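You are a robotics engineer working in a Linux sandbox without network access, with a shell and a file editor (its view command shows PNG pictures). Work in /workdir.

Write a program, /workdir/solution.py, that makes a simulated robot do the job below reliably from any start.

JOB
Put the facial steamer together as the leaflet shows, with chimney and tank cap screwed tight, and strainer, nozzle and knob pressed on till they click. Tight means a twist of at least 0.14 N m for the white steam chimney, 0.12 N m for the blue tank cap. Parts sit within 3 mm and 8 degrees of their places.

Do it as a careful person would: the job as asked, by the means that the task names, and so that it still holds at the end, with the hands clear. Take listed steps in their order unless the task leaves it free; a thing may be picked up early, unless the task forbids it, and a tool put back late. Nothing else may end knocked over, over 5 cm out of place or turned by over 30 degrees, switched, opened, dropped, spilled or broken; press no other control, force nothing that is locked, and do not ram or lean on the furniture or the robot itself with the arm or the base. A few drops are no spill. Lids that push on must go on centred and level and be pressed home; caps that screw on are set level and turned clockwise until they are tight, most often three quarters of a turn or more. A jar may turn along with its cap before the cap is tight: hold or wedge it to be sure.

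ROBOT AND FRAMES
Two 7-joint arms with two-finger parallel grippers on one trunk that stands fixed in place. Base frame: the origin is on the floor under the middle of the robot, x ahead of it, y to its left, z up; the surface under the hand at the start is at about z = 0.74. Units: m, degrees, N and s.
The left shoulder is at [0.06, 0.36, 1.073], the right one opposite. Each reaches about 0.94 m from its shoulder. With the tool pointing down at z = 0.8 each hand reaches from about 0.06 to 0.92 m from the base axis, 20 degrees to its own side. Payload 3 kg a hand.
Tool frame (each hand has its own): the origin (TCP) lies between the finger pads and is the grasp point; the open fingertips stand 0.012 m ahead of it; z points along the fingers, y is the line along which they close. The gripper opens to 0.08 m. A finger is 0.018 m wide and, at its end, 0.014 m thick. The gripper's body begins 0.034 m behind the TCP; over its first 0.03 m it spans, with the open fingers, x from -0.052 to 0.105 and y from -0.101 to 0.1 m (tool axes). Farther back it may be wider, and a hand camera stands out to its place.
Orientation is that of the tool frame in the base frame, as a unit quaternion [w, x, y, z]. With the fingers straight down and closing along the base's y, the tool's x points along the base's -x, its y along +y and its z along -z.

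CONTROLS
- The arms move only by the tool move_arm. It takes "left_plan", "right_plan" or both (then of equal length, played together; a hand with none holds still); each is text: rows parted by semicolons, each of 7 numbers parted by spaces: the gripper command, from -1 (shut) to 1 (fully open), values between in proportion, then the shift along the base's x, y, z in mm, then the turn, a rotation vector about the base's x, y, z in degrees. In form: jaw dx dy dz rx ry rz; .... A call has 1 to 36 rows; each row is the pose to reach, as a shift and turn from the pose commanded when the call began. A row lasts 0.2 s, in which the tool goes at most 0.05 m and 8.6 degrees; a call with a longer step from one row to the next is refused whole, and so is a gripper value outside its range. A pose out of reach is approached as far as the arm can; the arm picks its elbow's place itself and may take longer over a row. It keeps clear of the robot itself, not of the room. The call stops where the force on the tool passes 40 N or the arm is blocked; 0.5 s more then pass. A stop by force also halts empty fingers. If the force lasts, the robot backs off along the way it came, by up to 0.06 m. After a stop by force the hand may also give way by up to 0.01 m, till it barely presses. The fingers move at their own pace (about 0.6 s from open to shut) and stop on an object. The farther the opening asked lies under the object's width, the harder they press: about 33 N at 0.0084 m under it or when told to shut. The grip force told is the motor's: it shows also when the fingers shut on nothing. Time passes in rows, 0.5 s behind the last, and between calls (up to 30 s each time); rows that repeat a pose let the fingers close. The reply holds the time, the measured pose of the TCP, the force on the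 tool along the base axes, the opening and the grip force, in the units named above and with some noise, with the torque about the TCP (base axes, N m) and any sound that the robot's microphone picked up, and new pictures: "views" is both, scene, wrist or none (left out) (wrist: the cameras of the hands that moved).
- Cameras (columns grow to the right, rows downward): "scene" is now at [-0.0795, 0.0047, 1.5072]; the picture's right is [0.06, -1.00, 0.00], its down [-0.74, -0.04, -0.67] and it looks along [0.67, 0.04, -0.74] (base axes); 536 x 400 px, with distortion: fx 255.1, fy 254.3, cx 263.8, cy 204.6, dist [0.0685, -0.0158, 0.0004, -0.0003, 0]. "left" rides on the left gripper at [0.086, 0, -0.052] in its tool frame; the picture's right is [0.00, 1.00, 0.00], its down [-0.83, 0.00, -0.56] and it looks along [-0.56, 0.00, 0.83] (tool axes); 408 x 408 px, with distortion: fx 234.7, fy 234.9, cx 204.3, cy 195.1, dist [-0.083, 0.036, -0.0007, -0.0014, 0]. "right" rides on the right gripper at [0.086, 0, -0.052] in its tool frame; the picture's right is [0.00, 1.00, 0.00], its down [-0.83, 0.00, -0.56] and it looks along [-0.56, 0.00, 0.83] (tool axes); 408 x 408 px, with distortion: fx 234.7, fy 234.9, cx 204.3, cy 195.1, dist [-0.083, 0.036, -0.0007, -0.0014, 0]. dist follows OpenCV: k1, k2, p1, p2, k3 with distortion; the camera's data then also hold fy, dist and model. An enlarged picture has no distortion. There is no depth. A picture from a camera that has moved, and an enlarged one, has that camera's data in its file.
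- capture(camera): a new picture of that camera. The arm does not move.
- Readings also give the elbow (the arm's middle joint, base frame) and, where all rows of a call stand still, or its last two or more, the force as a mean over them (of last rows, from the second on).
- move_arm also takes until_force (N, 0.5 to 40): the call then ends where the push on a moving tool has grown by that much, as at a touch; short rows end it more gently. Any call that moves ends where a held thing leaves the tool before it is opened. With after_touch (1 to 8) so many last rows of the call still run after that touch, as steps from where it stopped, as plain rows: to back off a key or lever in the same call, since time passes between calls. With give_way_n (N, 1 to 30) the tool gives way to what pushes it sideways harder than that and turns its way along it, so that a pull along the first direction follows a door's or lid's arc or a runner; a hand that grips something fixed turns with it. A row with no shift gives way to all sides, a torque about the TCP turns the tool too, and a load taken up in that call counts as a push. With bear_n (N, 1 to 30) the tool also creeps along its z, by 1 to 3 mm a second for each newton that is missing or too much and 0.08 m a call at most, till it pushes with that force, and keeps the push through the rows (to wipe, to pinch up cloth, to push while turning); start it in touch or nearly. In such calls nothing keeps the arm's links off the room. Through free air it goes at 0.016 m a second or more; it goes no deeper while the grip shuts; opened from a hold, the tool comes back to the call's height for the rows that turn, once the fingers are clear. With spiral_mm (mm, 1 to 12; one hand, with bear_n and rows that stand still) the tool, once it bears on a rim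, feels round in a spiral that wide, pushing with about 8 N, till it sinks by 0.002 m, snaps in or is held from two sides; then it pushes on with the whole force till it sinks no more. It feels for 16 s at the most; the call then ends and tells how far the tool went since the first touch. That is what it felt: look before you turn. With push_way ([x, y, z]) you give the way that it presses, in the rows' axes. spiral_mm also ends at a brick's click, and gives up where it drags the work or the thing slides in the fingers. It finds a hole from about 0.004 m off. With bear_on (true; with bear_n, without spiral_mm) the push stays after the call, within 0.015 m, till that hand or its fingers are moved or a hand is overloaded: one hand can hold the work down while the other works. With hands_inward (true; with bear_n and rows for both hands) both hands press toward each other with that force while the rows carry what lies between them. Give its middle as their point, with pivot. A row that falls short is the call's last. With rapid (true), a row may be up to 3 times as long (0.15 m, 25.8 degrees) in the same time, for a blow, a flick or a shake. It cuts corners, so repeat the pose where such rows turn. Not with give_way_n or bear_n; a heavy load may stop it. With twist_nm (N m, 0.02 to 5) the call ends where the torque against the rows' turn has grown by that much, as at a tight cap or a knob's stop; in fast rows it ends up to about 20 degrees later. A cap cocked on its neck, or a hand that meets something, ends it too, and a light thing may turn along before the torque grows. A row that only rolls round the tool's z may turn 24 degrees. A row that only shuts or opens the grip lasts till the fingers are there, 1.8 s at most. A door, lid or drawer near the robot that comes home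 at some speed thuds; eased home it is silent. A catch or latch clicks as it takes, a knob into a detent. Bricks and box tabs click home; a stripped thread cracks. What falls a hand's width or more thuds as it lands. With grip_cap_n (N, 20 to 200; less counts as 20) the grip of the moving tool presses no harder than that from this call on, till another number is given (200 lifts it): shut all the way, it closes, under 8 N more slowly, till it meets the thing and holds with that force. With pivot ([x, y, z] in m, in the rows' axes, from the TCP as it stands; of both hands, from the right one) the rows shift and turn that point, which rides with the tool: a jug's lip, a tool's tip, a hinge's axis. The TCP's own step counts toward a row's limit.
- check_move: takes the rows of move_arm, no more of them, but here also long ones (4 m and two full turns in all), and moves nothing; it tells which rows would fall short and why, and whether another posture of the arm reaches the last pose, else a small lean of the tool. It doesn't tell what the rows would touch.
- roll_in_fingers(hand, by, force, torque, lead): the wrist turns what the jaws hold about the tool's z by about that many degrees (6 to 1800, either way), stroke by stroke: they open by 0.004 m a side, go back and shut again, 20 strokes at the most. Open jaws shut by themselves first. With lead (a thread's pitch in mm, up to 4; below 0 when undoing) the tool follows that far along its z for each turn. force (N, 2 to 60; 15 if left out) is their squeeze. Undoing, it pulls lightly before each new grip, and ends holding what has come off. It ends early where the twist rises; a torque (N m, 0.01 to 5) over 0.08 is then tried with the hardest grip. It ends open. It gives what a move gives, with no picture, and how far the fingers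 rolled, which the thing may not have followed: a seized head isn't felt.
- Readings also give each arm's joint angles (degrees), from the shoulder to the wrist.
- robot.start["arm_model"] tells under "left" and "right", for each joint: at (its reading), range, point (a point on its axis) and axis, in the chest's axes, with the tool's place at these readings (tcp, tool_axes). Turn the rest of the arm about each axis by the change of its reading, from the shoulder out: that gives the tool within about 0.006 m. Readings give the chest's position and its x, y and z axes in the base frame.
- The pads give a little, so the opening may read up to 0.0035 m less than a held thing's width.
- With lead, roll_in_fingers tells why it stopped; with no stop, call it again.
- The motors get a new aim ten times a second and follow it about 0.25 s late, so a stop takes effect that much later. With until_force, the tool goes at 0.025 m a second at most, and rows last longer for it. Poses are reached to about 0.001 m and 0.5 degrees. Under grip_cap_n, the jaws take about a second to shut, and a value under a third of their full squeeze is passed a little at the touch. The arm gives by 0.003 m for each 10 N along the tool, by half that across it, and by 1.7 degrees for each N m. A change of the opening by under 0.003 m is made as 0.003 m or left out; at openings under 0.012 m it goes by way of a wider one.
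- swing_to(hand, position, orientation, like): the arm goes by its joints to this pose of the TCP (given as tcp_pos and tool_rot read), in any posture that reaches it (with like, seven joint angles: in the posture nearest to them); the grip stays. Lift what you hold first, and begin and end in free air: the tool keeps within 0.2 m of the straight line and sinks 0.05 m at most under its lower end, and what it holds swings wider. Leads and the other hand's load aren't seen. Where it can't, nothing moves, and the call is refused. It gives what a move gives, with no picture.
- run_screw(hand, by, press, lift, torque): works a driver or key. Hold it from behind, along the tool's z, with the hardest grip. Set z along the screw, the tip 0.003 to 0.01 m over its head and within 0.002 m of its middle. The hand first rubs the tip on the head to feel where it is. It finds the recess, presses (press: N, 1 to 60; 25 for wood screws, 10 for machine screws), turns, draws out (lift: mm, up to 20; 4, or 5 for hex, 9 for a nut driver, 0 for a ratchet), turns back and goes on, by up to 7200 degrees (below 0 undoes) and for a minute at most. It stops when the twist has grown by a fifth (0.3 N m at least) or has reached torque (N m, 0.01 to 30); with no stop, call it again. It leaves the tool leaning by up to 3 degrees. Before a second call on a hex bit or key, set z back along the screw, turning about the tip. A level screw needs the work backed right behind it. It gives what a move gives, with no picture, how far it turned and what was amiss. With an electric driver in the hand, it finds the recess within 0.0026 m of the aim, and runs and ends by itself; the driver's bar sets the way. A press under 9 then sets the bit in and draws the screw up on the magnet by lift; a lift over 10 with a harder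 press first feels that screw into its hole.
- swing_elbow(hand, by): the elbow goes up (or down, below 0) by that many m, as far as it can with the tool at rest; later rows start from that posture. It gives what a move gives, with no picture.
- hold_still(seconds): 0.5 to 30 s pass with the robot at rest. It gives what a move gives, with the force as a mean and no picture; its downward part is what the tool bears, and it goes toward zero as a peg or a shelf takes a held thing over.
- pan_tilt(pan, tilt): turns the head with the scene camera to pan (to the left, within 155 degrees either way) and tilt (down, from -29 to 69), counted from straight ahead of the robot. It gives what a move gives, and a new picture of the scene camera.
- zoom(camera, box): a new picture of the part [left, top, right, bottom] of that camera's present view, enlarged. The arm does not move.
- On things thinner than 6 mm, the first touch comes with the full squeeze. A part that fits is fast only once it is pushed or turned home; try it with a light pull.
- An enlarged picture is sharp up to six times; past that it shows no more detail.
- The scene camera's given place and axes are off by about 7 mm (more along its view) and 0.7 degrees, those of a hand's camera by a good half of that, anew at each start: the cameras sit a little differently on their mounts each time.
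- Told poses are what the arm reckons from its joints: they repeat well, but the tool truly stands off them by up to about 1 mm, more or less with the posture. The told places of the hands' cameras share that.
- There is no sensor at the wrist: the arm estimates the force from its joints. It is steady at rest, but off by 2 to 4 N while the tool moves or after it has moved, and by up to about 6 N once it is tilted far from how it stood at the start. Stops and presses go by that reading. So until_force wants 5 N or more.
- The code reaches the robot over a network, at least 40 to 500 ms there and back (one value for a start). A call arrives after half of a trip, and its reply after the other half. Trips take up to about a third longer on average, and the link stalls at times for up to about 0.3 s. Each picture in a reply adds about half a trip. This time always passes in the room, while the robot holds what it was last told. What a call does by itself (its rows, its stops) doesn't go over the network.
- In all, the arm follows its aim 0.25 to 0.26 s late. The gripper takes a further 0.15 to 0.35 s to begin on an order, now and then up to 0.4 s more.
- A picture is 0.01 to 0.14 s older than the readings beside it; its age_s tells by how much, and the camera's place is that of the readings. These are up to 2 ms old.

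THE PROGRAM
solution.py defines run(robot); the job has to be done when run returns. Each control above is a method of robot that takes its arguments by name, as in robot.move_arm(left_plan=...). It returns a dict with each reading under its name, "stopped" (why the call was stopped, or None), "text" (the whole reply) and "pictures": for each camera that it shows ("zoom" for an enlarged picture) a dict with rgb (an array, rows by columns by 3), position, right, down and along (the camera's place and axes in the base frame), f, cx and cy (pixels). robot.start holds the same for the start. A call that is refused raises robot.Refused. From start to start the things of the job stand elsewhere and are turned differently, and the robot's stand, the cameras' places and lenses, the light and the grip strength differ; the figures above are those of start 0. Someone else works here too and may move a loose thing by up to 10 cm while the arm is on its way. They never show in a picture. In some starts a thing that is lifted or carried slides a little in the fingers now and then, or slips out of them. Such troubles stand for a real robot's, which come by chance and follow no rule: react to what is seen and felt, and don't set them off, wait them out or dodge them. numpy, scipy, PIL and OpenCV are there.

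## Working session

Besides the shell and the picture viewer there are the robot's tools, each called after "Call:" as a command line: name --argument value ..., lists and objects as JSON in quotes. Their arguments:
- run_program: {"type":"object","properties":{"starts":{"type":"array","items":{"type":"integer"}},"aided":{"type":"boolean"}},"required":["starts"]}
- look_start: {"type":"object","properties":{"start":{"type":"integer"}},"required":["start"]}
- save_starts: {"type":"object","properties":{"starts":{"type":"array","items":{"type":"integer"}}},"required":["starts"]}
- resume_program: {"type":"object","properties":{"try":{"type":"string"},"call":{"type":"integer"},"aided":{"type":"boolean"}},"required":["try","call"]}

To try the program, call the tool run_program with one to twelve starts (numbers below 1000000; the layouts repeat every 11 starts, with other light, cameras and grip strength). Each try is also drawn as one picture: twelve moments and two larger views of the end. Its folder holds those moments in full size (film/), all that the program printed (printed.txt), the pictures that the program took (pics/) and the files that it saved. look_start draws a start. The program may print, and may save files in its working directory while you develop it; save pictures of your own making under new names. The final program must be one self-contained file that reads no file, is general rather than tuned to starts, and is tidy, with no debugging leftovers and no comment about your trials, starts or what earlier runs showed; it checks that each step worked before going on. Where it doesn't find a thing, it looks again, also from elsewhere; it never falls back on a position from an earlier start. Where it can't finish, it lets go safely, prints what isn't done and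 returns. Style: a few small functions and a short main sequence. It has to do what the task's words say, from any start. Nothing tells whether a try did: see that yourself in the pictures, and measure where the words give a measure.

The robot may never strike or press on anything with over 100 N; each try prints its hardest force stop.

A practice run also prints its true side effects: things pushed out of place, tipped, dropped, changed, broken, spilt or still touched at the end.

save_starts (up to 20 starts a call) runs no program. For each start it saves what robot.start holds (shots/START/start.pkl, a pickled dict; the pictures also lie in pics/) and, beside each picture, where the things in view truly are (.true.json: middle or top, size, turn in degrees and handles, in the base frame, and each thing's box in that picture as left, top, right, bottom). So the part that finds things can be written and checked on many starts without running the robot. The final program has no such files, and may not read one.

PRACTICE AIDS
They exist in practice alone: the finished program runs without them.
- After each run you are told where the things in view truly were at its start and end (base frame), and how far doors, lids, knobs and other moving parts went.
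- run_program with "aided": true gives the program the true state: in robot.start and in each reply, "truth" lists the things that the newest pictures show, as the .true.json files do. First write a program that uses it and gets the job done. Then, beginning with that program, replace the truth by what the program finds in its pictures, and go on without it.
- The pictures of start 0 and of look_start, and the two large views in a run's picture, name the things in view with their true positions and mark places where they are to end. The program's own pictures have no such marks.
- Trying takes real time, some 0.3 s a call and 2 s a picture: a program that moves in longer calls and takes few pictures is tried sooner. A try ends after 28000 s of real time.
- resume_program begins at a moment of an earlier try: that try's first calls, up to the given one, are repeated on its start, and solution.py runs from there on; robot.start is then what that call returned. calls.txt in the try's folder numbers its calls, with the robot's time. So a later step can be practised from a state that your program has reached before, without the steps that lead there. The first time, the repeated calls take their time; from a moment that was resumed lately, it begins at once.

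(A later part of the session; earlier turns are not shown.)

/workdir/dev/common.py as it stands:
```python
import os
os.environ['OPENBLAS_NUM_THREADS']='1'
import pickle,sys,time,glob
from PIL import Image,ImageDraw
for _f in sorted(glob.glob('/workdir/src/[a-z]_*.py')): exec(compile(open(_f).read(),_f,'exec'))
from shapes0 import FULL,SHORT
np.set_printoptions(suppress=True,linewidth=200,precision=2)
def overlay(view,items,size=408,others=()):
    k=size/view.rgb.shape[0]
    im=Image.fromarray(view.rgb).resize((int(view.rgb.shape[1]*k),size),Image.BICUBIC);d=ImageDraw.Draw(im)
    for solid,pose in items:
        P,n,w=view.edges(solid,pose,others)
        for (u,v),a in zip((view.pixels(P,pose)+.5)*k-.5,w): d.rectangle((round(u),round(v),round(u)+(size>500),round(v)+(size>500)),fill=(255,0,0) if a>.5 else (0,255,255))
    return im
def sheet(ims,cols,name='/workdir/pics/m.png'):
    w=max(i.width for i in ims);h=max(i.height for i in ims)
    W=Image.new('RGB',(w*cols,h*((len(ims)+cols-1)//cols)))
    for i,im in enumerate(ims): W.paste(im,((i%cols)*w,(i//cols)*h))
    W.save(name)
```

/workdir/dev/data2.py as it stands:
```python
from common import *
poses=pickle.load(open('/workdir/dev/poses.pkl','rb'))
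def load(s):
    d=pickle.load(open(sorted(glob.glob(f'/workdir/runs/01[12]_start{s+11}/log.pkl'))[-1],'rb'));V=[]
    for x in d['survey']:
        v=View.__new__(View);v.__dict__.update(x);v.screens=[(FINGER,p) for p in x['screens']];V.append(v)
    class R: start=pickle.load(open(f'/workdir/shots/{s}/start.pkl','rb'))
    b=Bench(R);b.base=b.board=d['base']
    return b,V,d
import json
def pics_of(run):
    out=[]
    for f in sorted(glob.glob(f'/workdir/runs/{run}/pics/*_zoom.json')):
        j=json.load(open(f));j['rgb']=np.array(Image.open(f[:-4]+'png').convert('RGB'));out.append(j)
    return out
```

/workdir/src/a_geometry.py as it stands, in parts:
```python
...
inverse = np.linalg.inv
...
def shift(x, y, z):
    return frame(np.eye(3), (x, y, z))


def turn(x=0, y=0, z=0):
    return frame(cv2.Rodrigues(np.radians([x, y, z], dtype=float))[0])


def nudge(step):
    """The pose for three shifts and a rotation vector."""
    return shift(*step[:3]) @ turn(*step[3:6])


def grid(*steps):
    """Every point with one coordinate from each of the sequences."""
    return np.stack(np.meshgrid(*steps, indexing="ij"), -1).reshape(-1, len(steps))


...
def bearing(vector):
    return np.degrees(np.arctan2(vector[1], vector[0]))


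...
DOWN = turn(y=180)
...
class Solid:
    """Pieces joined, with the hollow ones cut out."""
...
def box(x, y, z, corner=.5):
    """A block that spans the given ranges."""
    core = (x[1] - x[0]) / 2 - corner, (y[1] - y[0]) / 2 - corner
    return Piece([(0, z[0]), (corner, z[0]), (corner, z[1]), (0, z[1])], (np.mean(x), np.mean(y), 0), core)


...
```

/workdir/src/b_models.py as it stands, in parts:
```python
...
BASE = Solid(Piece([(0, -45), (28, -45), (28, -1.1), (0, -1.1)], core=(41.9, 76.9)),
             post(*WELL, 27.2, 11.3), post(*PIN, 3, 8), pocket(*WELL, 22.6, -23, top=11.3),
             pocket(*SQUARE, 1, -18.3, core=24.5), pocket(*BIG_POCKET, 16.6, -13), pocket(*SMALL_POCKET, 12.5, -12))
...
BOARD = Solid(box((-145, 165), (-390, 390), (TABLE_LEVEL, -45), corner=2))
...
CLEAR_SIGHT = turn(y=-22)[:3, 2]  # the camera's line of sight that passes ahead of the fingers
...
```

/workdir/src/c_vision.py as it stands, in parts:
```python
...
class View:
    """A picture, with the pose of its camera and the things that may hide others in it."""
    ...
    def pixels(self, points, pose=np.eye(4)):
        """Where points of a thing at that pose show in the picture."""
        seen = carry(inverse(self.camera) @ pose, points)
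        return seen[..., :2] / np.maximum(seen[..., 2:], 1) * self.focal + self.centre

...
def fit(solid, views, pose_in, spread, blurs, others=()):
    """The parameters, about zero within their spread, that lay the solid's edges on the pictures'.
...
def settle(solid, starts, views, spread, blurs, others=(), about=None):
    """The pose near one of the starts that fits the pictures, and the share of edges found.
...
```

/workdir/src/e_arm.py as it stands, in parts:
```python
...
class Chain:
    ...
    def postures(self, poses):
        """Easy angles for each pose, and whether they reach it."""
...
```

View /workdir/pics/m.png

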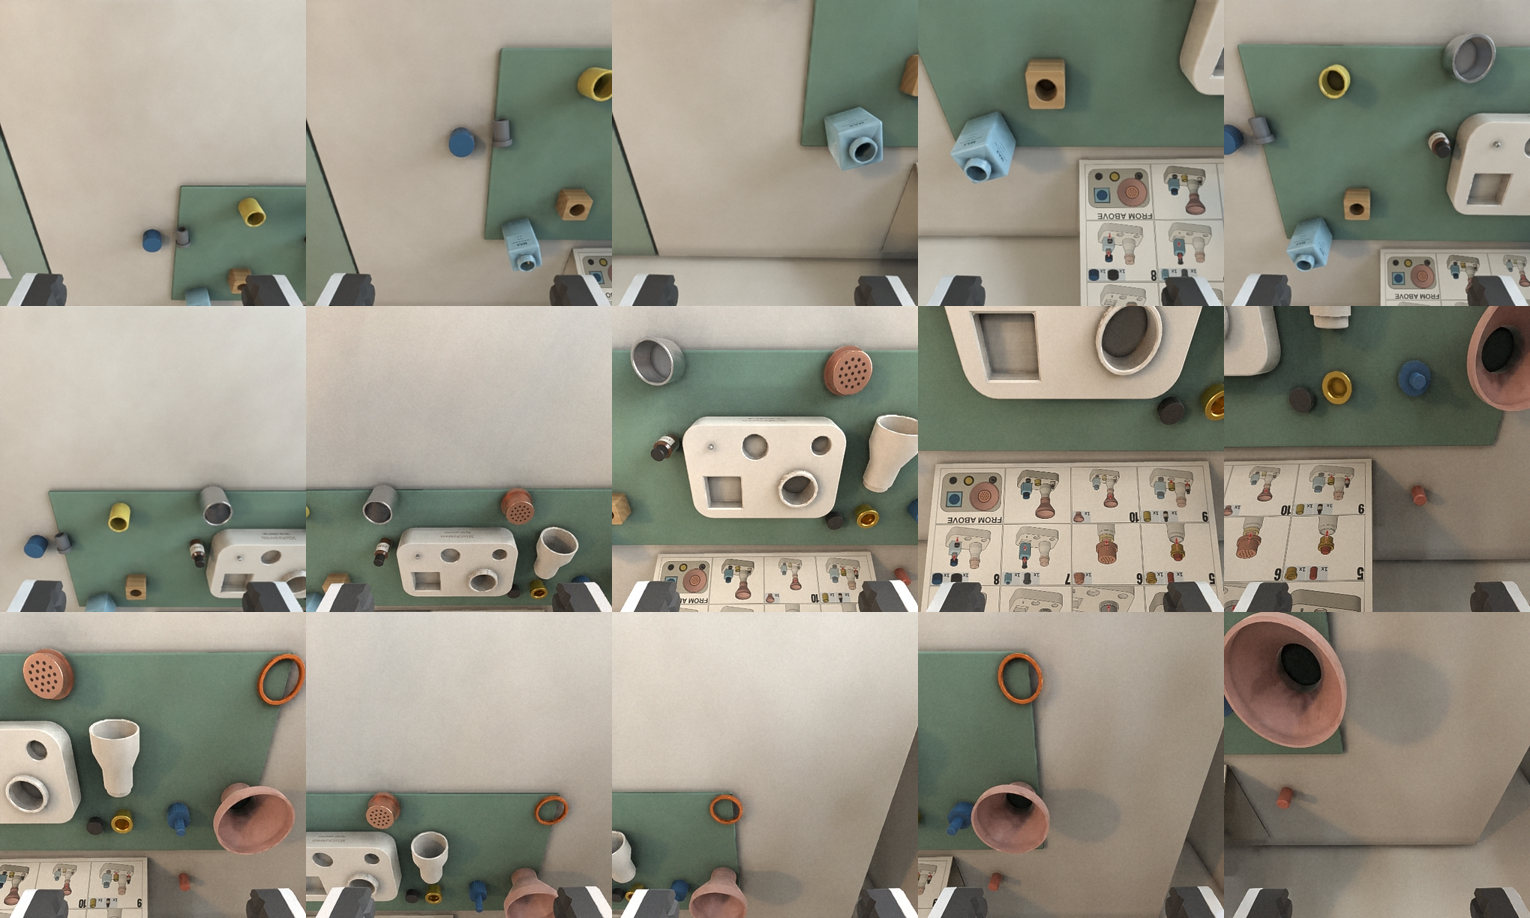

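```bash
cd /workdir/dev && cat > t.py <<'EOF'
from data2 import *
cal=pickle.load(open('cal.pkl','rb'))
ims=[]
for s in range(11):
    T=json.load(open(glob.glob(f'/workdir/shots/{s}/pics/*scene.true.json')[0]))
    T=T if isinstance(T,list) else T.get('things',T)
    for t in T:
        if t['name'] not in FULL.values() and not 'steamer' in t['name']: print(s,{k:v for k,v in t.items() if k!='box'})
    if s in(0,5,3): ims.append(Image.fromarray(pics_of(f'01{1 if s==3 else 2}_start{s+11}')[0]['rgb']))
sheet(ims,3)
EOF
python3 t.py | cut -c1-200
```

```text
(no output)
```

View /workdir/pics/m.png

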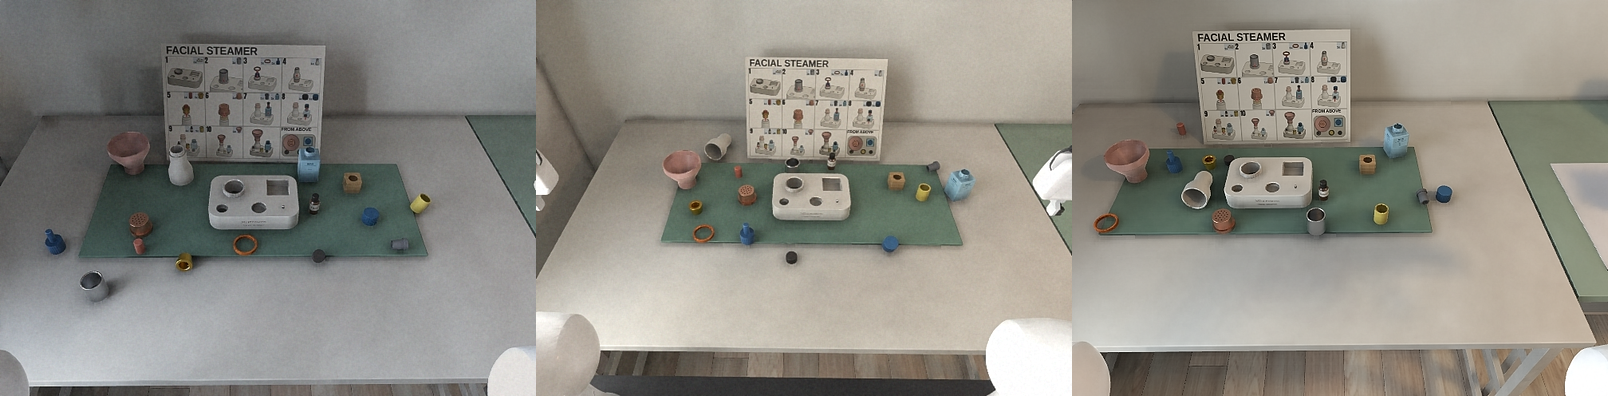

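```bash
cd /workdir/dev && cat > t.py <<'EOF'
from data2 import *
cal=pickle.load(open('cal.pkl','rb'))
ims=[]
for s in range(11):
    b,V,d=load(s)
    T=json.load(open(glob.glob(f'/workdir/shots/{s}/pics/*scene.true.json')[0]))
    T=T if isinstance(T,list) else T.get('things',T)
    if s==0: print([t['name'] for t in T])
    B=shift(*(np.array([t for t in T if t['name']=='steamer base'][0]['centre'][:2])*1000),793)
    v=View(pics_of(f'01{1 if s==3 else 2}_start{s+11}')[0])
    S=Solid(*BASE.pieces,*BOARD.pieces)
    x,sh=fit(S,[v],lambda x,v:v.told@inverse(v.told@nudge(x))@B,(7,7,10,.7,.7,.7),(14,10,7,5,3,2,2))
    v.camera=v.told@nudge(x)
    best=[]
    for H in (297,):
      L=Solid(box((0,H),(-210,210),(-1,0)))
      for y in (-20,0,20):
        f=lambda x,v:B@shift(178+x[0],y+x[1],-53+x[4])@turn(z=x[2])@turn(y=-63+x[3])
        z,sh2=fit(L,[v],f,(10,20,3,5,.1),(14,10,7,5,3,2,2));best.append((sh2,H,z+(178,y,0,-63,0),L,f(z,v)))
    r=max(best,key=lambda r:r[0]);print(s,x,round(sh,2),r[:3])
    if s in(0,5,3,9): ims.append(overlay(v,[(S,B),r[3:]],600))
sheet(ims,2)
EOF
python3 t.py | cut -c1-300
```

```text
['steel boiler cup', 'blue scale filter', 'orange seal ring', 'gold aroma basket', 'red aroma stone', 'flared face hood', 'blue water tank', 'yellow measuring cup', 'rose oil vial', 'white steam chimney', 'pink steam nozzle', 'grey tank strainer', 'blue tank cap', 'black steam knob', 'steamer base',
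0 [0.87 0.69 5.48 0.7  0.48 0.18] 0.71 (np.float64(0.744413878208923), 297, array([184.94,  31.05,  -1.7 , -63.44,   0.02]))
1 [-0.68  9.43 -1.95  0.38 -0.13 -0.52] 0.68 (np.float64(0.7402940717645449), 297, array([197.95,  34.78,  -1.26, -63.44,   0.01]))
2 [  0.63   5.83 -11.78   0.2   -0.14  -0.43] 0.82 (np.float64(0.5947300986346303), 297, array([195.17, -25.9 ,   2.69, -63.82,   0.01]))
3 [  4.57   2.4  -14.24  -0.06  -0.16  -0.66] 0.67 (np.float64(0.7993611806374362), 297, array([193.3 , -11.29,  -0.98, -62.28,  -0.  ]))
4 [ 7.97 -6.65 -4.79 -0.28 -0.1   0.15] 0.69 (np.float64(0.7773519955326503), 297, array([177.28,  -0.23,   0.37, -61.86,   0.01]))
5 [ 0.96 -0.8  10.77 -0.09 -0.01  0.48] 0.75 (np.float64(0.7813965662693609), 297, array([194.25,   0.74,   1.08, -62.35,   0.02]))
6 [ 8.5  -6.21 -0.92  0.46 -0.14 -0.09] 0.64 (np.float64(0.7781627061166017), 297, array([187.39, -17.87,  -2.6 , -62.74,   0.01]))
7 [-4.92  4.92  5.15 -1.3   1.14 -0.25] 0.75 (np.float64(0.6518126563024778), 297, array([183.32,  -5.57,   2.87, -64.42,   0.  ]))
8 [ 1.31 -8.44 -8.1  -0.47  0.57  0.71] 0.71 (np.float64(0.7544109054319843), 297, array([179.03,  -0.63,   0.82, -62.03,   0.02]))
9 [ -2.83 -12.13 -11.79   0.77   0.24  -0.25] 0.72 (np.float64(0.7622494019216758), 297, array([195.96,  19.54,  -0.02, -62.64,   0.01]))
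10 [ 4.   -2.   -2.34  0.78  0.2  -0.32] 0.75 (np.float64(0.7720484326879379), 297, array([195.62,  14.03,  -1.15, -62.77,   0.02]))
```

View /workdir/pics/m.png

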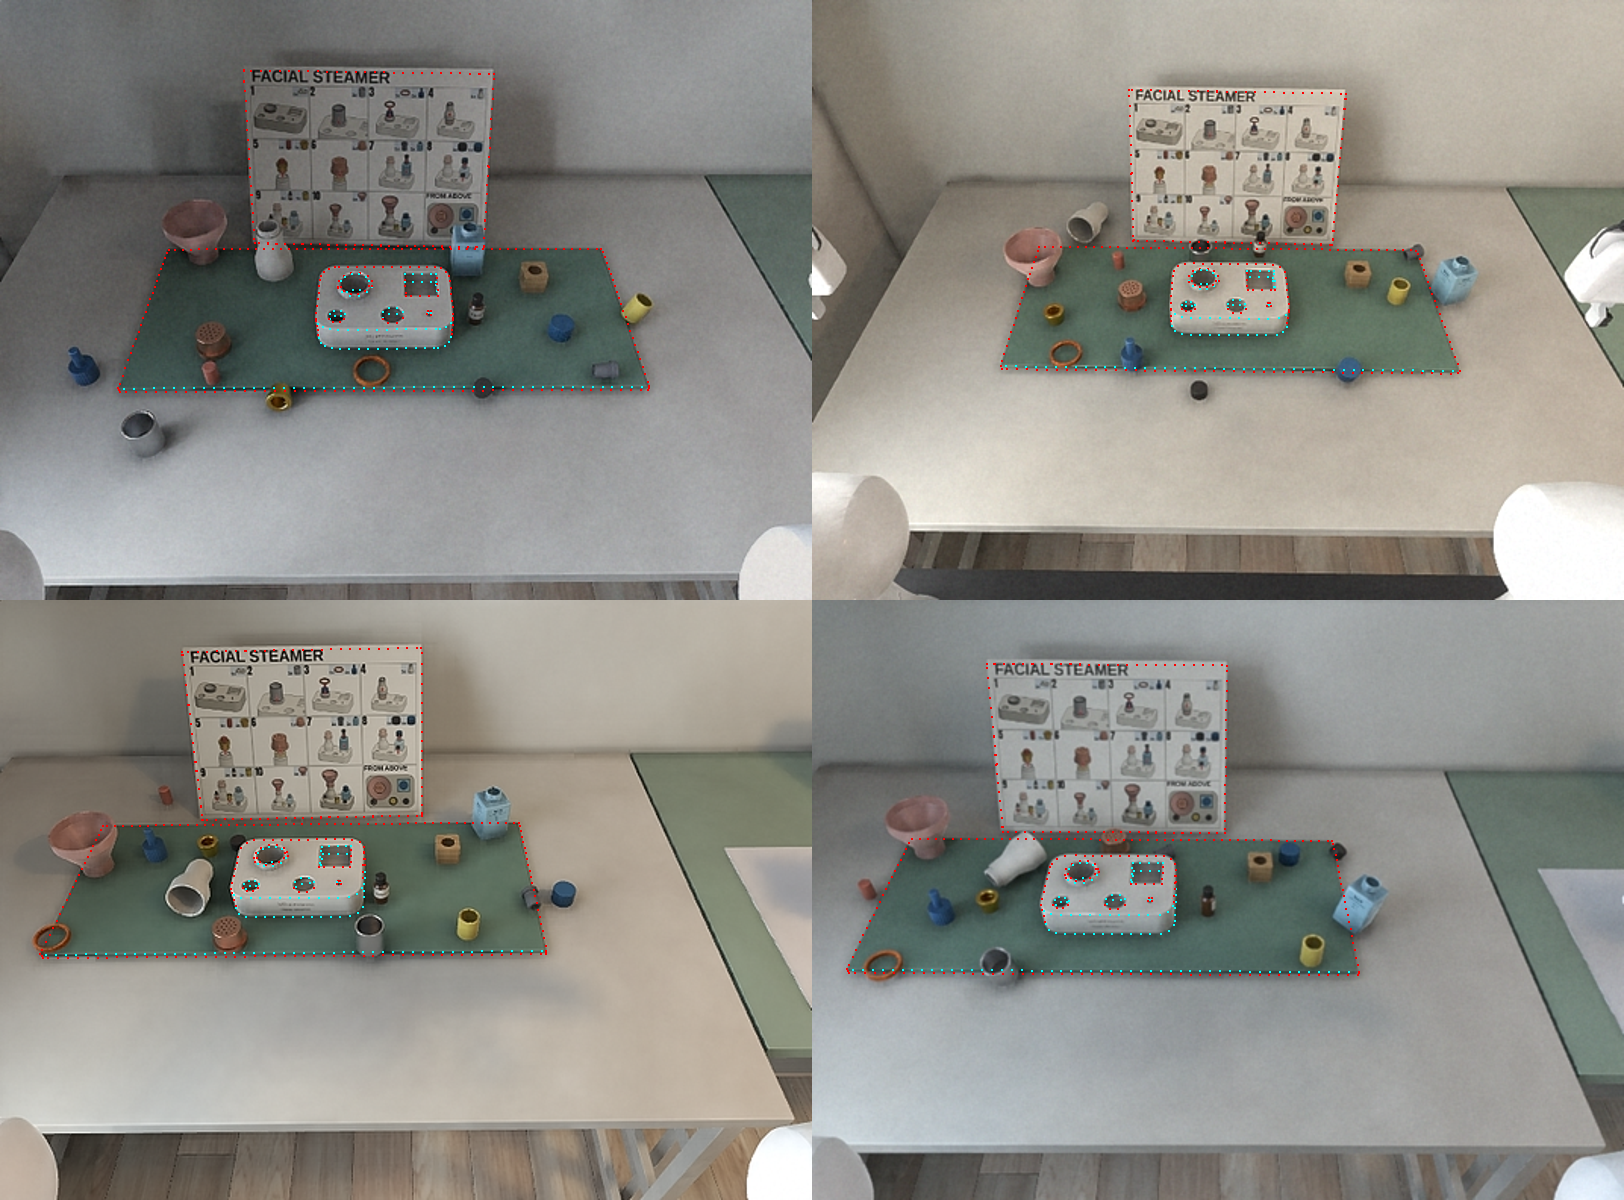

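```bash
cd /workdir/dev && cat > t.py <<'EOF'
from data2 import *
ims=[]
for s in range(11):
    b,V,d=load(s)
    T=json.load(open(glob.glob(f'/workdir/shots/{s}/pics/*scene.true.json')[0]))
    T=T if isinstance(T,list) else T.get('things',T)
    if s==0: print([t['name'] for t in T][14:])
    B=shift(*(np.array([t for t in T if t['name']=='steamer base'][0]['centre'][:2])*1000),793)
    v=View(pics_of(f'01{1 if s==3 else 2}_start{s+11}')[0])
    S=Solid(*BASE.pieces,*BOARD.pieces)
    x,sh=fit(S,[v],lambda x,v:v.told@inverse(v.told@nudge(x))@B,(7,7,10,.7,.7,.7),(14,10,7,5,3,2,2))
    v.camera=v.told@nudge(x)
    out=[]
    for H in (297,305,313):
      best=[]
      L=Solid(box((0,H),(-210,210),(-1,0)))
      for y in (-20,0,20):
        f=lambda x,v:B@shift(186+x[0],y+x[1],-53+x[4])@turn(z=x[2])@turn(y=-62+x[3])
        z,sh2=fit(L,[v],f,(10,20,3,3,.1),(14,10,7,5,3,2,2));best.append((sh2,H,z[:4]+(186,y,0,-62),L,f(z,v)))
      r=max(best,key=lambda r:r[0]);out.append('%.2f %s'%(r[0],r[2].round(1)))
    tr=[t for t in T if t['size'][0]>.4 and t['size'][0]<.5 or t['size'][1]>.4]
    print(s,*out,[(np.round(np.array(t['centre'])*1000-B[:3,3]),t['size'],t['yaw'],t['foot_top_z']) for t in tr])
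EOF
python3 t.py | cut -c1-300
```

```text
['steamer base', 'steamer board']
0 0.66 [186.7  28.5  -0.4 -63.4] 0.83 [183.8  31.4  -1.8 -62.6] 0.81 [184.5  27.2  -2.1 -51. ] []
1 0.74 [198.   34.9  -1.3 -63.4] 0.80 [197.   35.1  -1.4 -62.5] 0.76 [198.1  30.2  -1.5 -51. ] []
2 0.74 [208.6 -14.    0.8 -57. ] 0.82 [187.8 -20.3   0.1 -61.6] 0.81 [189.2 -25.5  -0.2 -50.3] []
3 0.80 [193.3 -11.3  -1.  -62.2] 0.86 [192.6 -11.3  -1.  -61.3] 0.77 [193.5 -18.5  -1.4 -50.4] []
4 0.78 [177.3  -0.2   0.4 -61.8] 0.82 [175.3   0.7  -0.1 -60. ] 0.80 [177.4  -4.5  -0.4 -49.9] []
5 0.78 [194.4   0.7   1.1 -62.4] 0.82 [192.4   1.4   0.8 -61.1] 0.84 [194.4  -1.    0.7 -50.9] []
6 0.78 [187.5 -17.9  -2.6 -62.7] 0.90 [186.5 -17.3  -3.  -61.9] 0.79 [186.6 -20.5  -3.4 -51.8] []
7 0.65 [183.4  -5.6   2.8 -64.3] 0.77 [175.6  -0.4   0.1 -60. ] 0.71 [195.2   1.3  -0.3 -65.3] []
8 0.75 [179.1  -0.7   0.8 -62. ] 0.83 [175.9   1.1  -0.1 -60.6] 0.79 [177.3  -1.3  -0.5 -50.2] []
9 0.76 [196.   19.5  -0.  -62.6] 0.82 [194.9  20.1  -0.2 -61.9] 0.82 [196.6  18.3  -0.2 -50.6] []
10 0.77 [195.6  14.1  -1.2 -62.7] 0.84 [194.7  14.   -1.1 -62. ] 0.77 [195.8   9.7  -1.6 -50.7] []
```

```bash
cd /workdir/dev && cat > t.py <<'EOF'
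from data2 import *
ims=[]
L=Solid(box((0,306),(-210,210),(-1,0)))
for s in range(11):
    b,V,d=load(s);t0=time.time()
    B=d['base']
    R=[]
    for x in (178,194):
      for y in (-30,-10,10,30):
        st=B@shift(x,y,-53)@turn(y=-60)
        R.append(settle(L,[st],V,(10,15,.1,.01,.01,3),(10,7,5,3,2,1.5),about=B@shift(x,y,-53)))
    R.sort(key=lambda r:-r[1]);o=[]
    for P,sh in R[:8]:
        Q=inverse(B)@P;o.append('%.0f,%.0f,%.1f:%.2f'%(*Q[:2,3],bearing(Q[:,0]),sh))
    print(s,'%.1fs'%(time.time()-t0),*o)
    if s in (3,5): ims+=[overlay(V[i],[(L,R[0][0])],380) for i in (3,7,8,9)]
sheet(ims,4)
EOF
python3 t.py | cut -c1-300
```

```text
0 3.4s 182,32,-0.9:0.75 182,32,-0.8:0.74 183,32,-0.7:0.73 186,31,0.4:0.60 180,-23,-1.6:0.59 181,-27,-2.9:0.48 183,-13,-3.2:0.46 184,-13,-3.6:0.45
1 2.5s 197,35,0.1:0.73 198,35,0.4:0.72 203,36,-0.4:0.69 202,36,-0.3:0.67 194,-22,-4.9:0.44 193,-23,-4.9:0.43 196,-14,-4.5:0.43 194,-14,-4.4:0.42
2 2.3s 187,-22,0.5:0.73 187,-22,0.5:0.73 187,-22,0.5:0.72 187,-22,0.7:0.71 191,-18,2.1:0.53 191,-15,2.3:0.53 185,18,3.2:0.45 187,27,3.9:0.44
3 3.8s 200,-10,-0.6:0.71 200,-10,-0.6:0.71 200,-10,-0.7:0.71 193,-11,0.6:0.71 193,-11,0.7:0.71 193,-11,0.7:0.71 192,33,-0.4:0.58 193,34,-0.3:0.50
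4 5.6s 188,1,-0.2:0.71 188,1,-0.2:0.71 188,1,-0.2:0.70 188,1,-0.2:0.70 183,-9,2.0:0.57 183,26,2.9:0.47 183,23,2.9:0.46 183,-33,-2.5:0.46
5 4.6s 201,2,1.6:0.72 202,2,1.4:0.72 202,2,1.3:0.72 198,0,3.2:0.65 201,10,1.5:0.60 196,7,2.5:0.55 196,-8,-0.5:0.51 199,-30,-0.2:0.41
6 5.2s 186,-18,-2.4:0.86 186,-18,-2.4:0.86 186,-18,-2.4:0.85 186,-18,-2.4:0.85 194,-11,-0.4:0.51 181,-14,3.9:0.47 181,28,4.2:0.46 178,30,3.5:0.43
7 5.0s 177,0,0.2:0.75 177,0,0.2:0.75 177,0,0.2:0.75 177,0,0.2:0.73 184,2,-1.7:0.67 182,-1,1.7:0.67 178,27,1.9:0.47 181,30,2.1:0.47
8 4.7s 181,-0,-2.1:0.62 181,0,-2.4:0.62 181,0,-2.2:0.61 181,-5,-1.3:0.60 181,-4,-1.4:0.58 185,-6,-0.0:0.57 177,32,-0.2:0.48 179,33,0.3:0.46
9 3.3s 191,18,0.2:0.82 193,18,1.2:0.70 193,18,1.2:0.70 196,17,2.0:0.68 196,17,2.0:0.68 197,17,2.0:0.66 191,-35,0.5:0.57 190,-35,-2.0:0.41
10 2.6s 194,15,-0.2:0.70 194,15,-0.2:0.70 193,14,-0.9:0.67 196,14,0.6:0.67 196,14,0.6:0.67 196,14,0.6:0.66 193,-39,-1.0:0.56 189,-38,-3.1:0.43
```

View /workdir/pics/m.png

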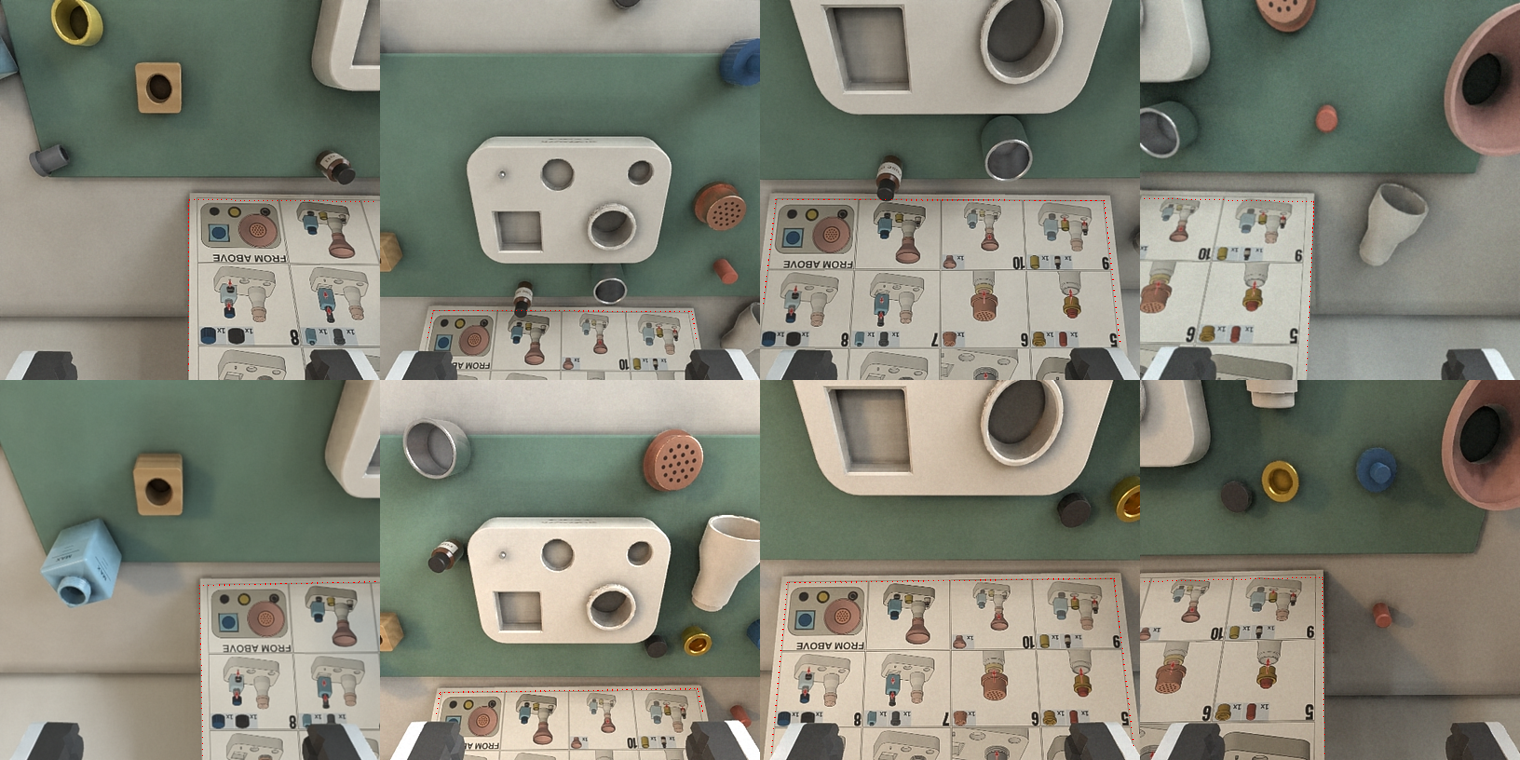

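```bash
cd /workdir/dev && cat > t.py <<'EOF'
from data2 import *
b,V,d=load(6);B=d['base']
P=B@shift(186,-18,-53)@turn(z=-2.4)@turn(y=-60)
v0=View(pics_of('012_start17')[0]);S=Solid(*BASE.pieces,*BOARD.pieces)
x,sh=fit(S,[v0],lambda x,v:v.told@inverse(v.told@nudge(x))@B,(7,7,10,.7,.7,.7),(14,10,7,5,3,2,2));v0.camera=v0.told@nudge(x)
ims=[]
for v in (V[3],V[8],V[9],v0):
    g=grid(np.arange(330,-20,-.5),np.arange(230,-230,-.5),[0]);px=v.pixels(g,P).reshape(700,920,2).astype(np.float32)
    im=Image.fromarray(cv2.remap(v.rgb,px,None,cv2.INTER_CUBIC));dr=ImageDraw.Draw(im)
    for xx in (0,306): 
        for u in range(0,920,20): dr.point((u,(330-xx)*2),fill=(255,0,0));dr.point((u+1,(330-xx)*2),fill=(255,0,0))
    for yy in (-210,210):
        for u in range(0,700,20): dr.point(((230-yy)*2,u),fill=(255,0,0));dr.point(((230-yy)*2,u+1),fill=(255,0,0))
    ims.append(im)
sheet(ims,2)
EOF
python3 t.py | cut -c1-300
```

```text
(no output)
```

View /workdir/pics/m.png

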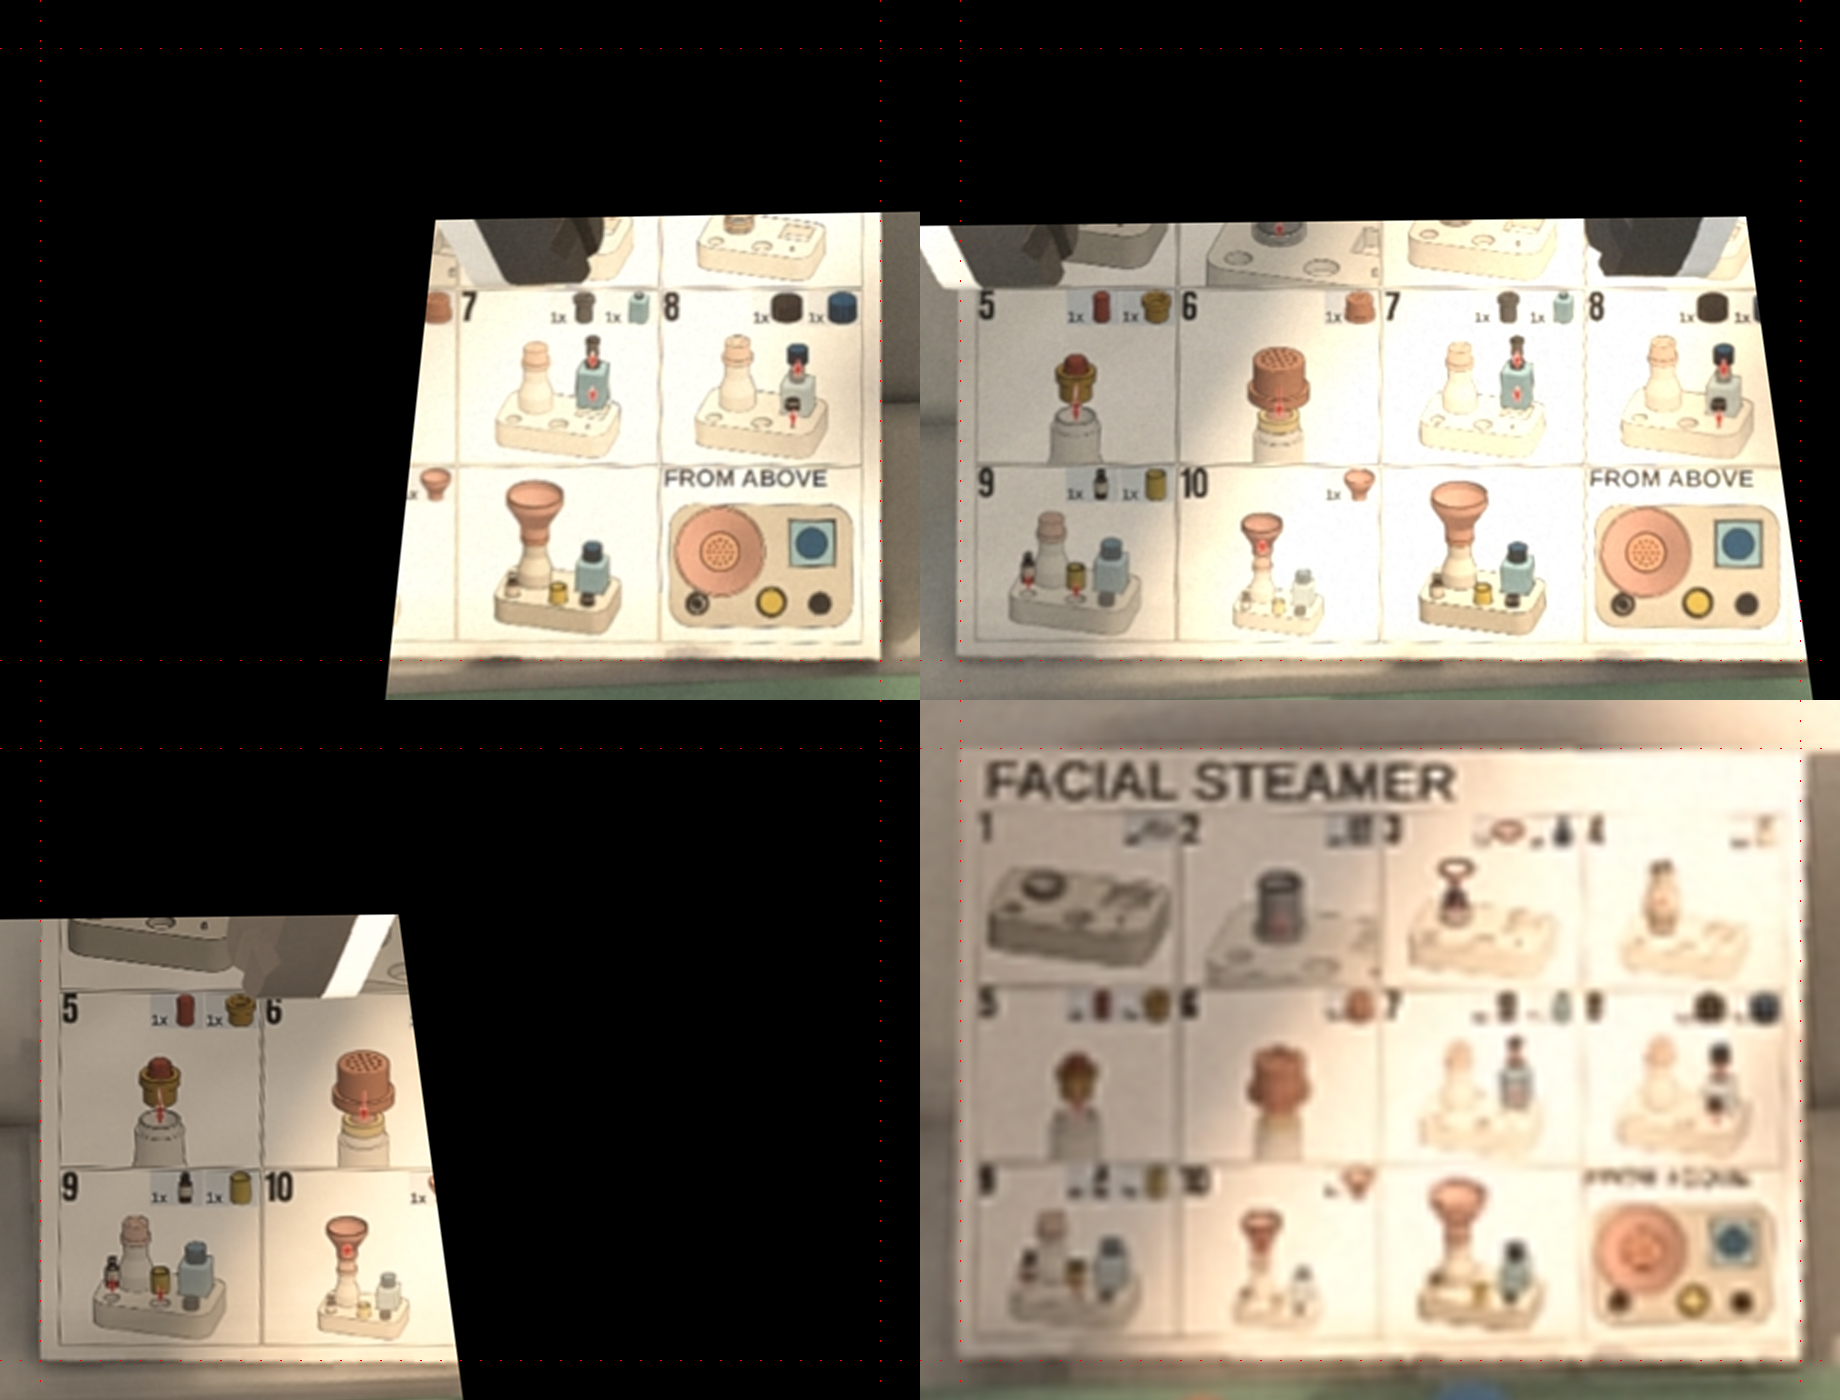

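```bash
cd /workdir/dev && cat > t.py <<'EOF'
from data2 import *
b,V,d=load(5)
print(b.arms[0].chain.least,b.arms[0].chain.most,b.arms[1].chain.least,b.arms[1].chain.most)
for base in ((687,160,793),(637,-90,793)):
  for arm in b.arms:
    for dist in (200,):
      H=np.arange(-180,180,15)
      tools=np.array([turn(z=h)@DOWN for h in H]);tools[:,:3,3]=base-tools[:,:3,:3]@(arm.mount[:3,3]+dist*CLEAR_SIGHT)
      J,ok=arm.chain.postures(tools);print(base,arm.side,' '.join('%d:%s'%(h,'%d'%j if o else '-') for h,j,o in zip(H,J[:,6],ok)))
EOF
python3 t.py | cut -c1-300; ls ../runs; grep -n -i "roll" ../runs/0{08,09,10}*/calls.txt | cut -c1-260 | head -20; sed -n 1,40p exp2.py
```

```text
[-156.  -91. -156.   38. -156.  -25. -197.] [156.  91. 156. 166. 156. 171. 107.] [-156.  -91. -156.   38. -156.  -25. -197.] [156.  91. 156. 166. 156. 171. 107.]
(687, 160, 793) left -180:-162 -165:-146 -150:-131 -135:-116 -120:-101 -105:-86 -90:-71 -75:-56 -60:-41 -45:-26 -30:-12 -15:2 0:17 15:32 30:46 45:61 60:76 75:91 90:106 105:107 120:-197 135:-197 150:-192 165:-177
(687, 160, 793) right -180:- -165:- -150:- -135:- -120:- -105:- -90:- -75:- -60:- -45:- -30:- -15:- 0:- 15:- 30:- 45:- 60:- 75:- 90:- 105:- 120:- 135:- 150:- 165:-
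(637, -90, 793) left -180:-141 -165:-126 -150:-111 -135:-96 -120:-81 -105:-66 -90:-51 -75:-36 -60:-21 -45:-6 -30:7 -15:22 0:37 15:52 30:67 45:82 60:97 75:107 90:- 105:- 120:-197 135:-187 150:-171 165:-156
(637, -90, 793) right -180:- -165:- -150:-184 -135:-197 -120:-197 -105:- -90:- -75:- -60:84 -45:69 -30:54 -15:39 0:25 15:10 30:-3 45:-18 60:-33 75:-47 90:-62 105:-77 120:- 135:- 150:- 165:-
002_start0
003_start0
004_start0
005_start0
005_start2
005_start4
006_start0
006_start1
006_start10
006_start2
006_start3
006_start4
006_start5
006_start6
006_start7
006_start8
006_start9
007_start5
008_start0
008_start4
009_start0
010_start4
011_start14
012_start11
012_start12
012_start13
012_start15
012_start16
012_start17
012_start18
012_start19
012_start20
012_start21
../runs/008_start0/calls.txt:91:91 183.3 s roll_in_fingers
../runs/008_start4/calls.txt:55:55 131.5 s roll_in_fingers

import sys
def run(robot):
    sys.stdout=open('out.txt','w');np.set_printoptions(suppress=True)
    print(list(robot.start))
    A=Arm.__new__(Arm);A.robot=robot
    A.side='left' if robot.start['left_width']<.06 else 'right'
    A.note(robot.start);A.pose=A.measured;A.opening=0
    w=A.width+12;tot=0;done=False
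    name='white steam chimney' if A.side=='left' else 'blue tank cap'
    def truth():
        T={t['name']:t for t in robot.capture(camera='scene')['truth']}
        print('   truth',[(n[-7:],T[n]['centre'],T[n]['yaw']) for n in (name,'steamer base','blue water tank') if n in T])
    truth()
    for k in range(5):
        for i in range(12):
            A.play([shift(0,0,-.125*j/3)@A.pose@turn(z=5*j) for j in (1,2,3,3,3,3)]);tot+=15
            print(tot,'yaw %.1f z %.1f'%(bearing(-A.measured[:,0]),A.measured[2,3]),'F',A.force,'T',A.torque,[l for l in A.text.split('\n') if 'heard' in l or 'stop' in l]);sys.stdout.flush()
            if abs(A.torque[2])>.3: truth()
            if abs(A.torque[2])>.9 or 'crack' in A.text: done=True;break
        truth()
        if done or tot>=720: break
        A.grip(w);A.play(between(A.pose,A.pose@turn(z=-90),50,22)+between(A.pose@turn(z=-90),A.pose@turn(z=-180),50,22));A.grip(0)
    A.grip(w);A.move(shift(0,0,60)@A.pose);truth()
```

```bash
cd /workdir/dev && cat data.py && cat > t.py <<'EOF'
from common import *
cal=pickle.load(open('cal.pkl','rb'));print(cal[0])
ims=[]
for s in (0,6):
    L=pickle.load(open(f'/workdir/runs/006_start{s}/log.pkl','rb'))
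    if s==0: print(L.keys())
    for e in L['log']:
        if e['tag']=='fingers':
            if s==0: print({k:(v if k not in('pic','last','truth') else '') for k,v in e.items()},{k:v for k,v in e['last'].items() if 'width' in k},e['pic']['f'],e['pic']['cx'],e['pic']['cy'])
            ims.append(Image.fromarray(e['pic']['rgb']))
sheet(ims,4)
EOF
python3 t.py | cut -c1-400
```

```text
from common import *
cal=pickle.load(open('/workdir/dev/cal.pkl','rb'))
def load(s):
    d=pickle.load(open(f'/workdir/runs/006_start{s}/log.pkl','rb'));B=cal[s]['baseleft'];white={}
    for side in('left','right'):
        V=[View(l['pic'],cal[s][side]) for l in d['log'] if l['tag']=='base' and l['side']==side]
        white[side]=np.median(np.vstack([tints(sample(v.rgb,v.pixels(grid([-10,55],[-10,0,10,95],[0.]),B))) for v in V]),0)
    V={tag:[] for tag in('survey','close')}
    for l in d['log']:
        if l['tag'] in V: v=View(l['pic'],cal[s][l['side']],white=white[l['side']]);v.t=l.get('t');V[l['tag']].append(v)
    return d,B,V,{t['name']:t for t in d['start']['truth']}
def attitudes(part):
    A=[turn(z=a) for a in range(0,1 if part.solid.round else 90,15)]
    A+=[turn(z=a)@turn(y=20) for a in range(0,360,45)]+[turn(z=a)@turn(y=part.lying) for a in range(0,360,15) if part.lying]
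    return np.array(A)
{'left': array([[ 1.  , -0.01,  0.  , -2.97],
       [ 0.01,  1.  , -0.  ,  0.69],
       [-0.  ,  0.  ,  1.  , -6.32],
       [ 0.  ,  0.  ,  0.  ,  1.  ]]), 'baseleft': array([[  1.  ,  -0.  ,   0.  , 636.7 ],
       [  0.  ,   1.  ,   0.  ,  10.39],
       [  0.  ,   0.  ,   1.  , 792.46],
       [  0.  ,   0.  ,   0.  ,   1.  ]]), 'right': array([[ 1.  , -0.  , -0.01,  2.71],
       [ 0.  ,  1.  ,  0.01,  0.5 ],
       [ 0.01, -0.01,  1.  , -4.84],
       [ 0.  ,  0.  ,  0.  ,  1.  ]]), 'baseright': array([[  1.  ,   0.  ,   0.  , 636.92],
       [ -0.  ,   1.  ,   0.  ,   8.44],
       [  0.  ,   0.  ,   1.  , 793.08],
       [  0.  ,   0.  ,   0.  ,   1.  ]])}
dict_keys(['start', 'log'])
{'tag': 'fingers', 'side': 'left', 'pic': '', 'last': '', 'truth': ''} {'left_width': 0.0, 'right_width': 0.08} 1145.5 204.5 -269.1
{'tag': 'fingers', 'side': 'left', 'pic': '', 'last': '', 'truth': ''} {'left_width': 0.08, 'right_width': 0.08} 339.8 203.4 82.5
{'tag': 'fingers', 'side': 'right', 'pic': '', 'last': '', 'truth': ''} {'left_width': 0.08, 'right_width': 0.0} 1145.5 204.5 -269.1
{'tag': 'fingers', 'side': 'right', 'pic': '', 'last': '', 'truth': ''} {'left_width': 0.08, 'right_width': 0.08} 339.8 203.4 82.5
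```

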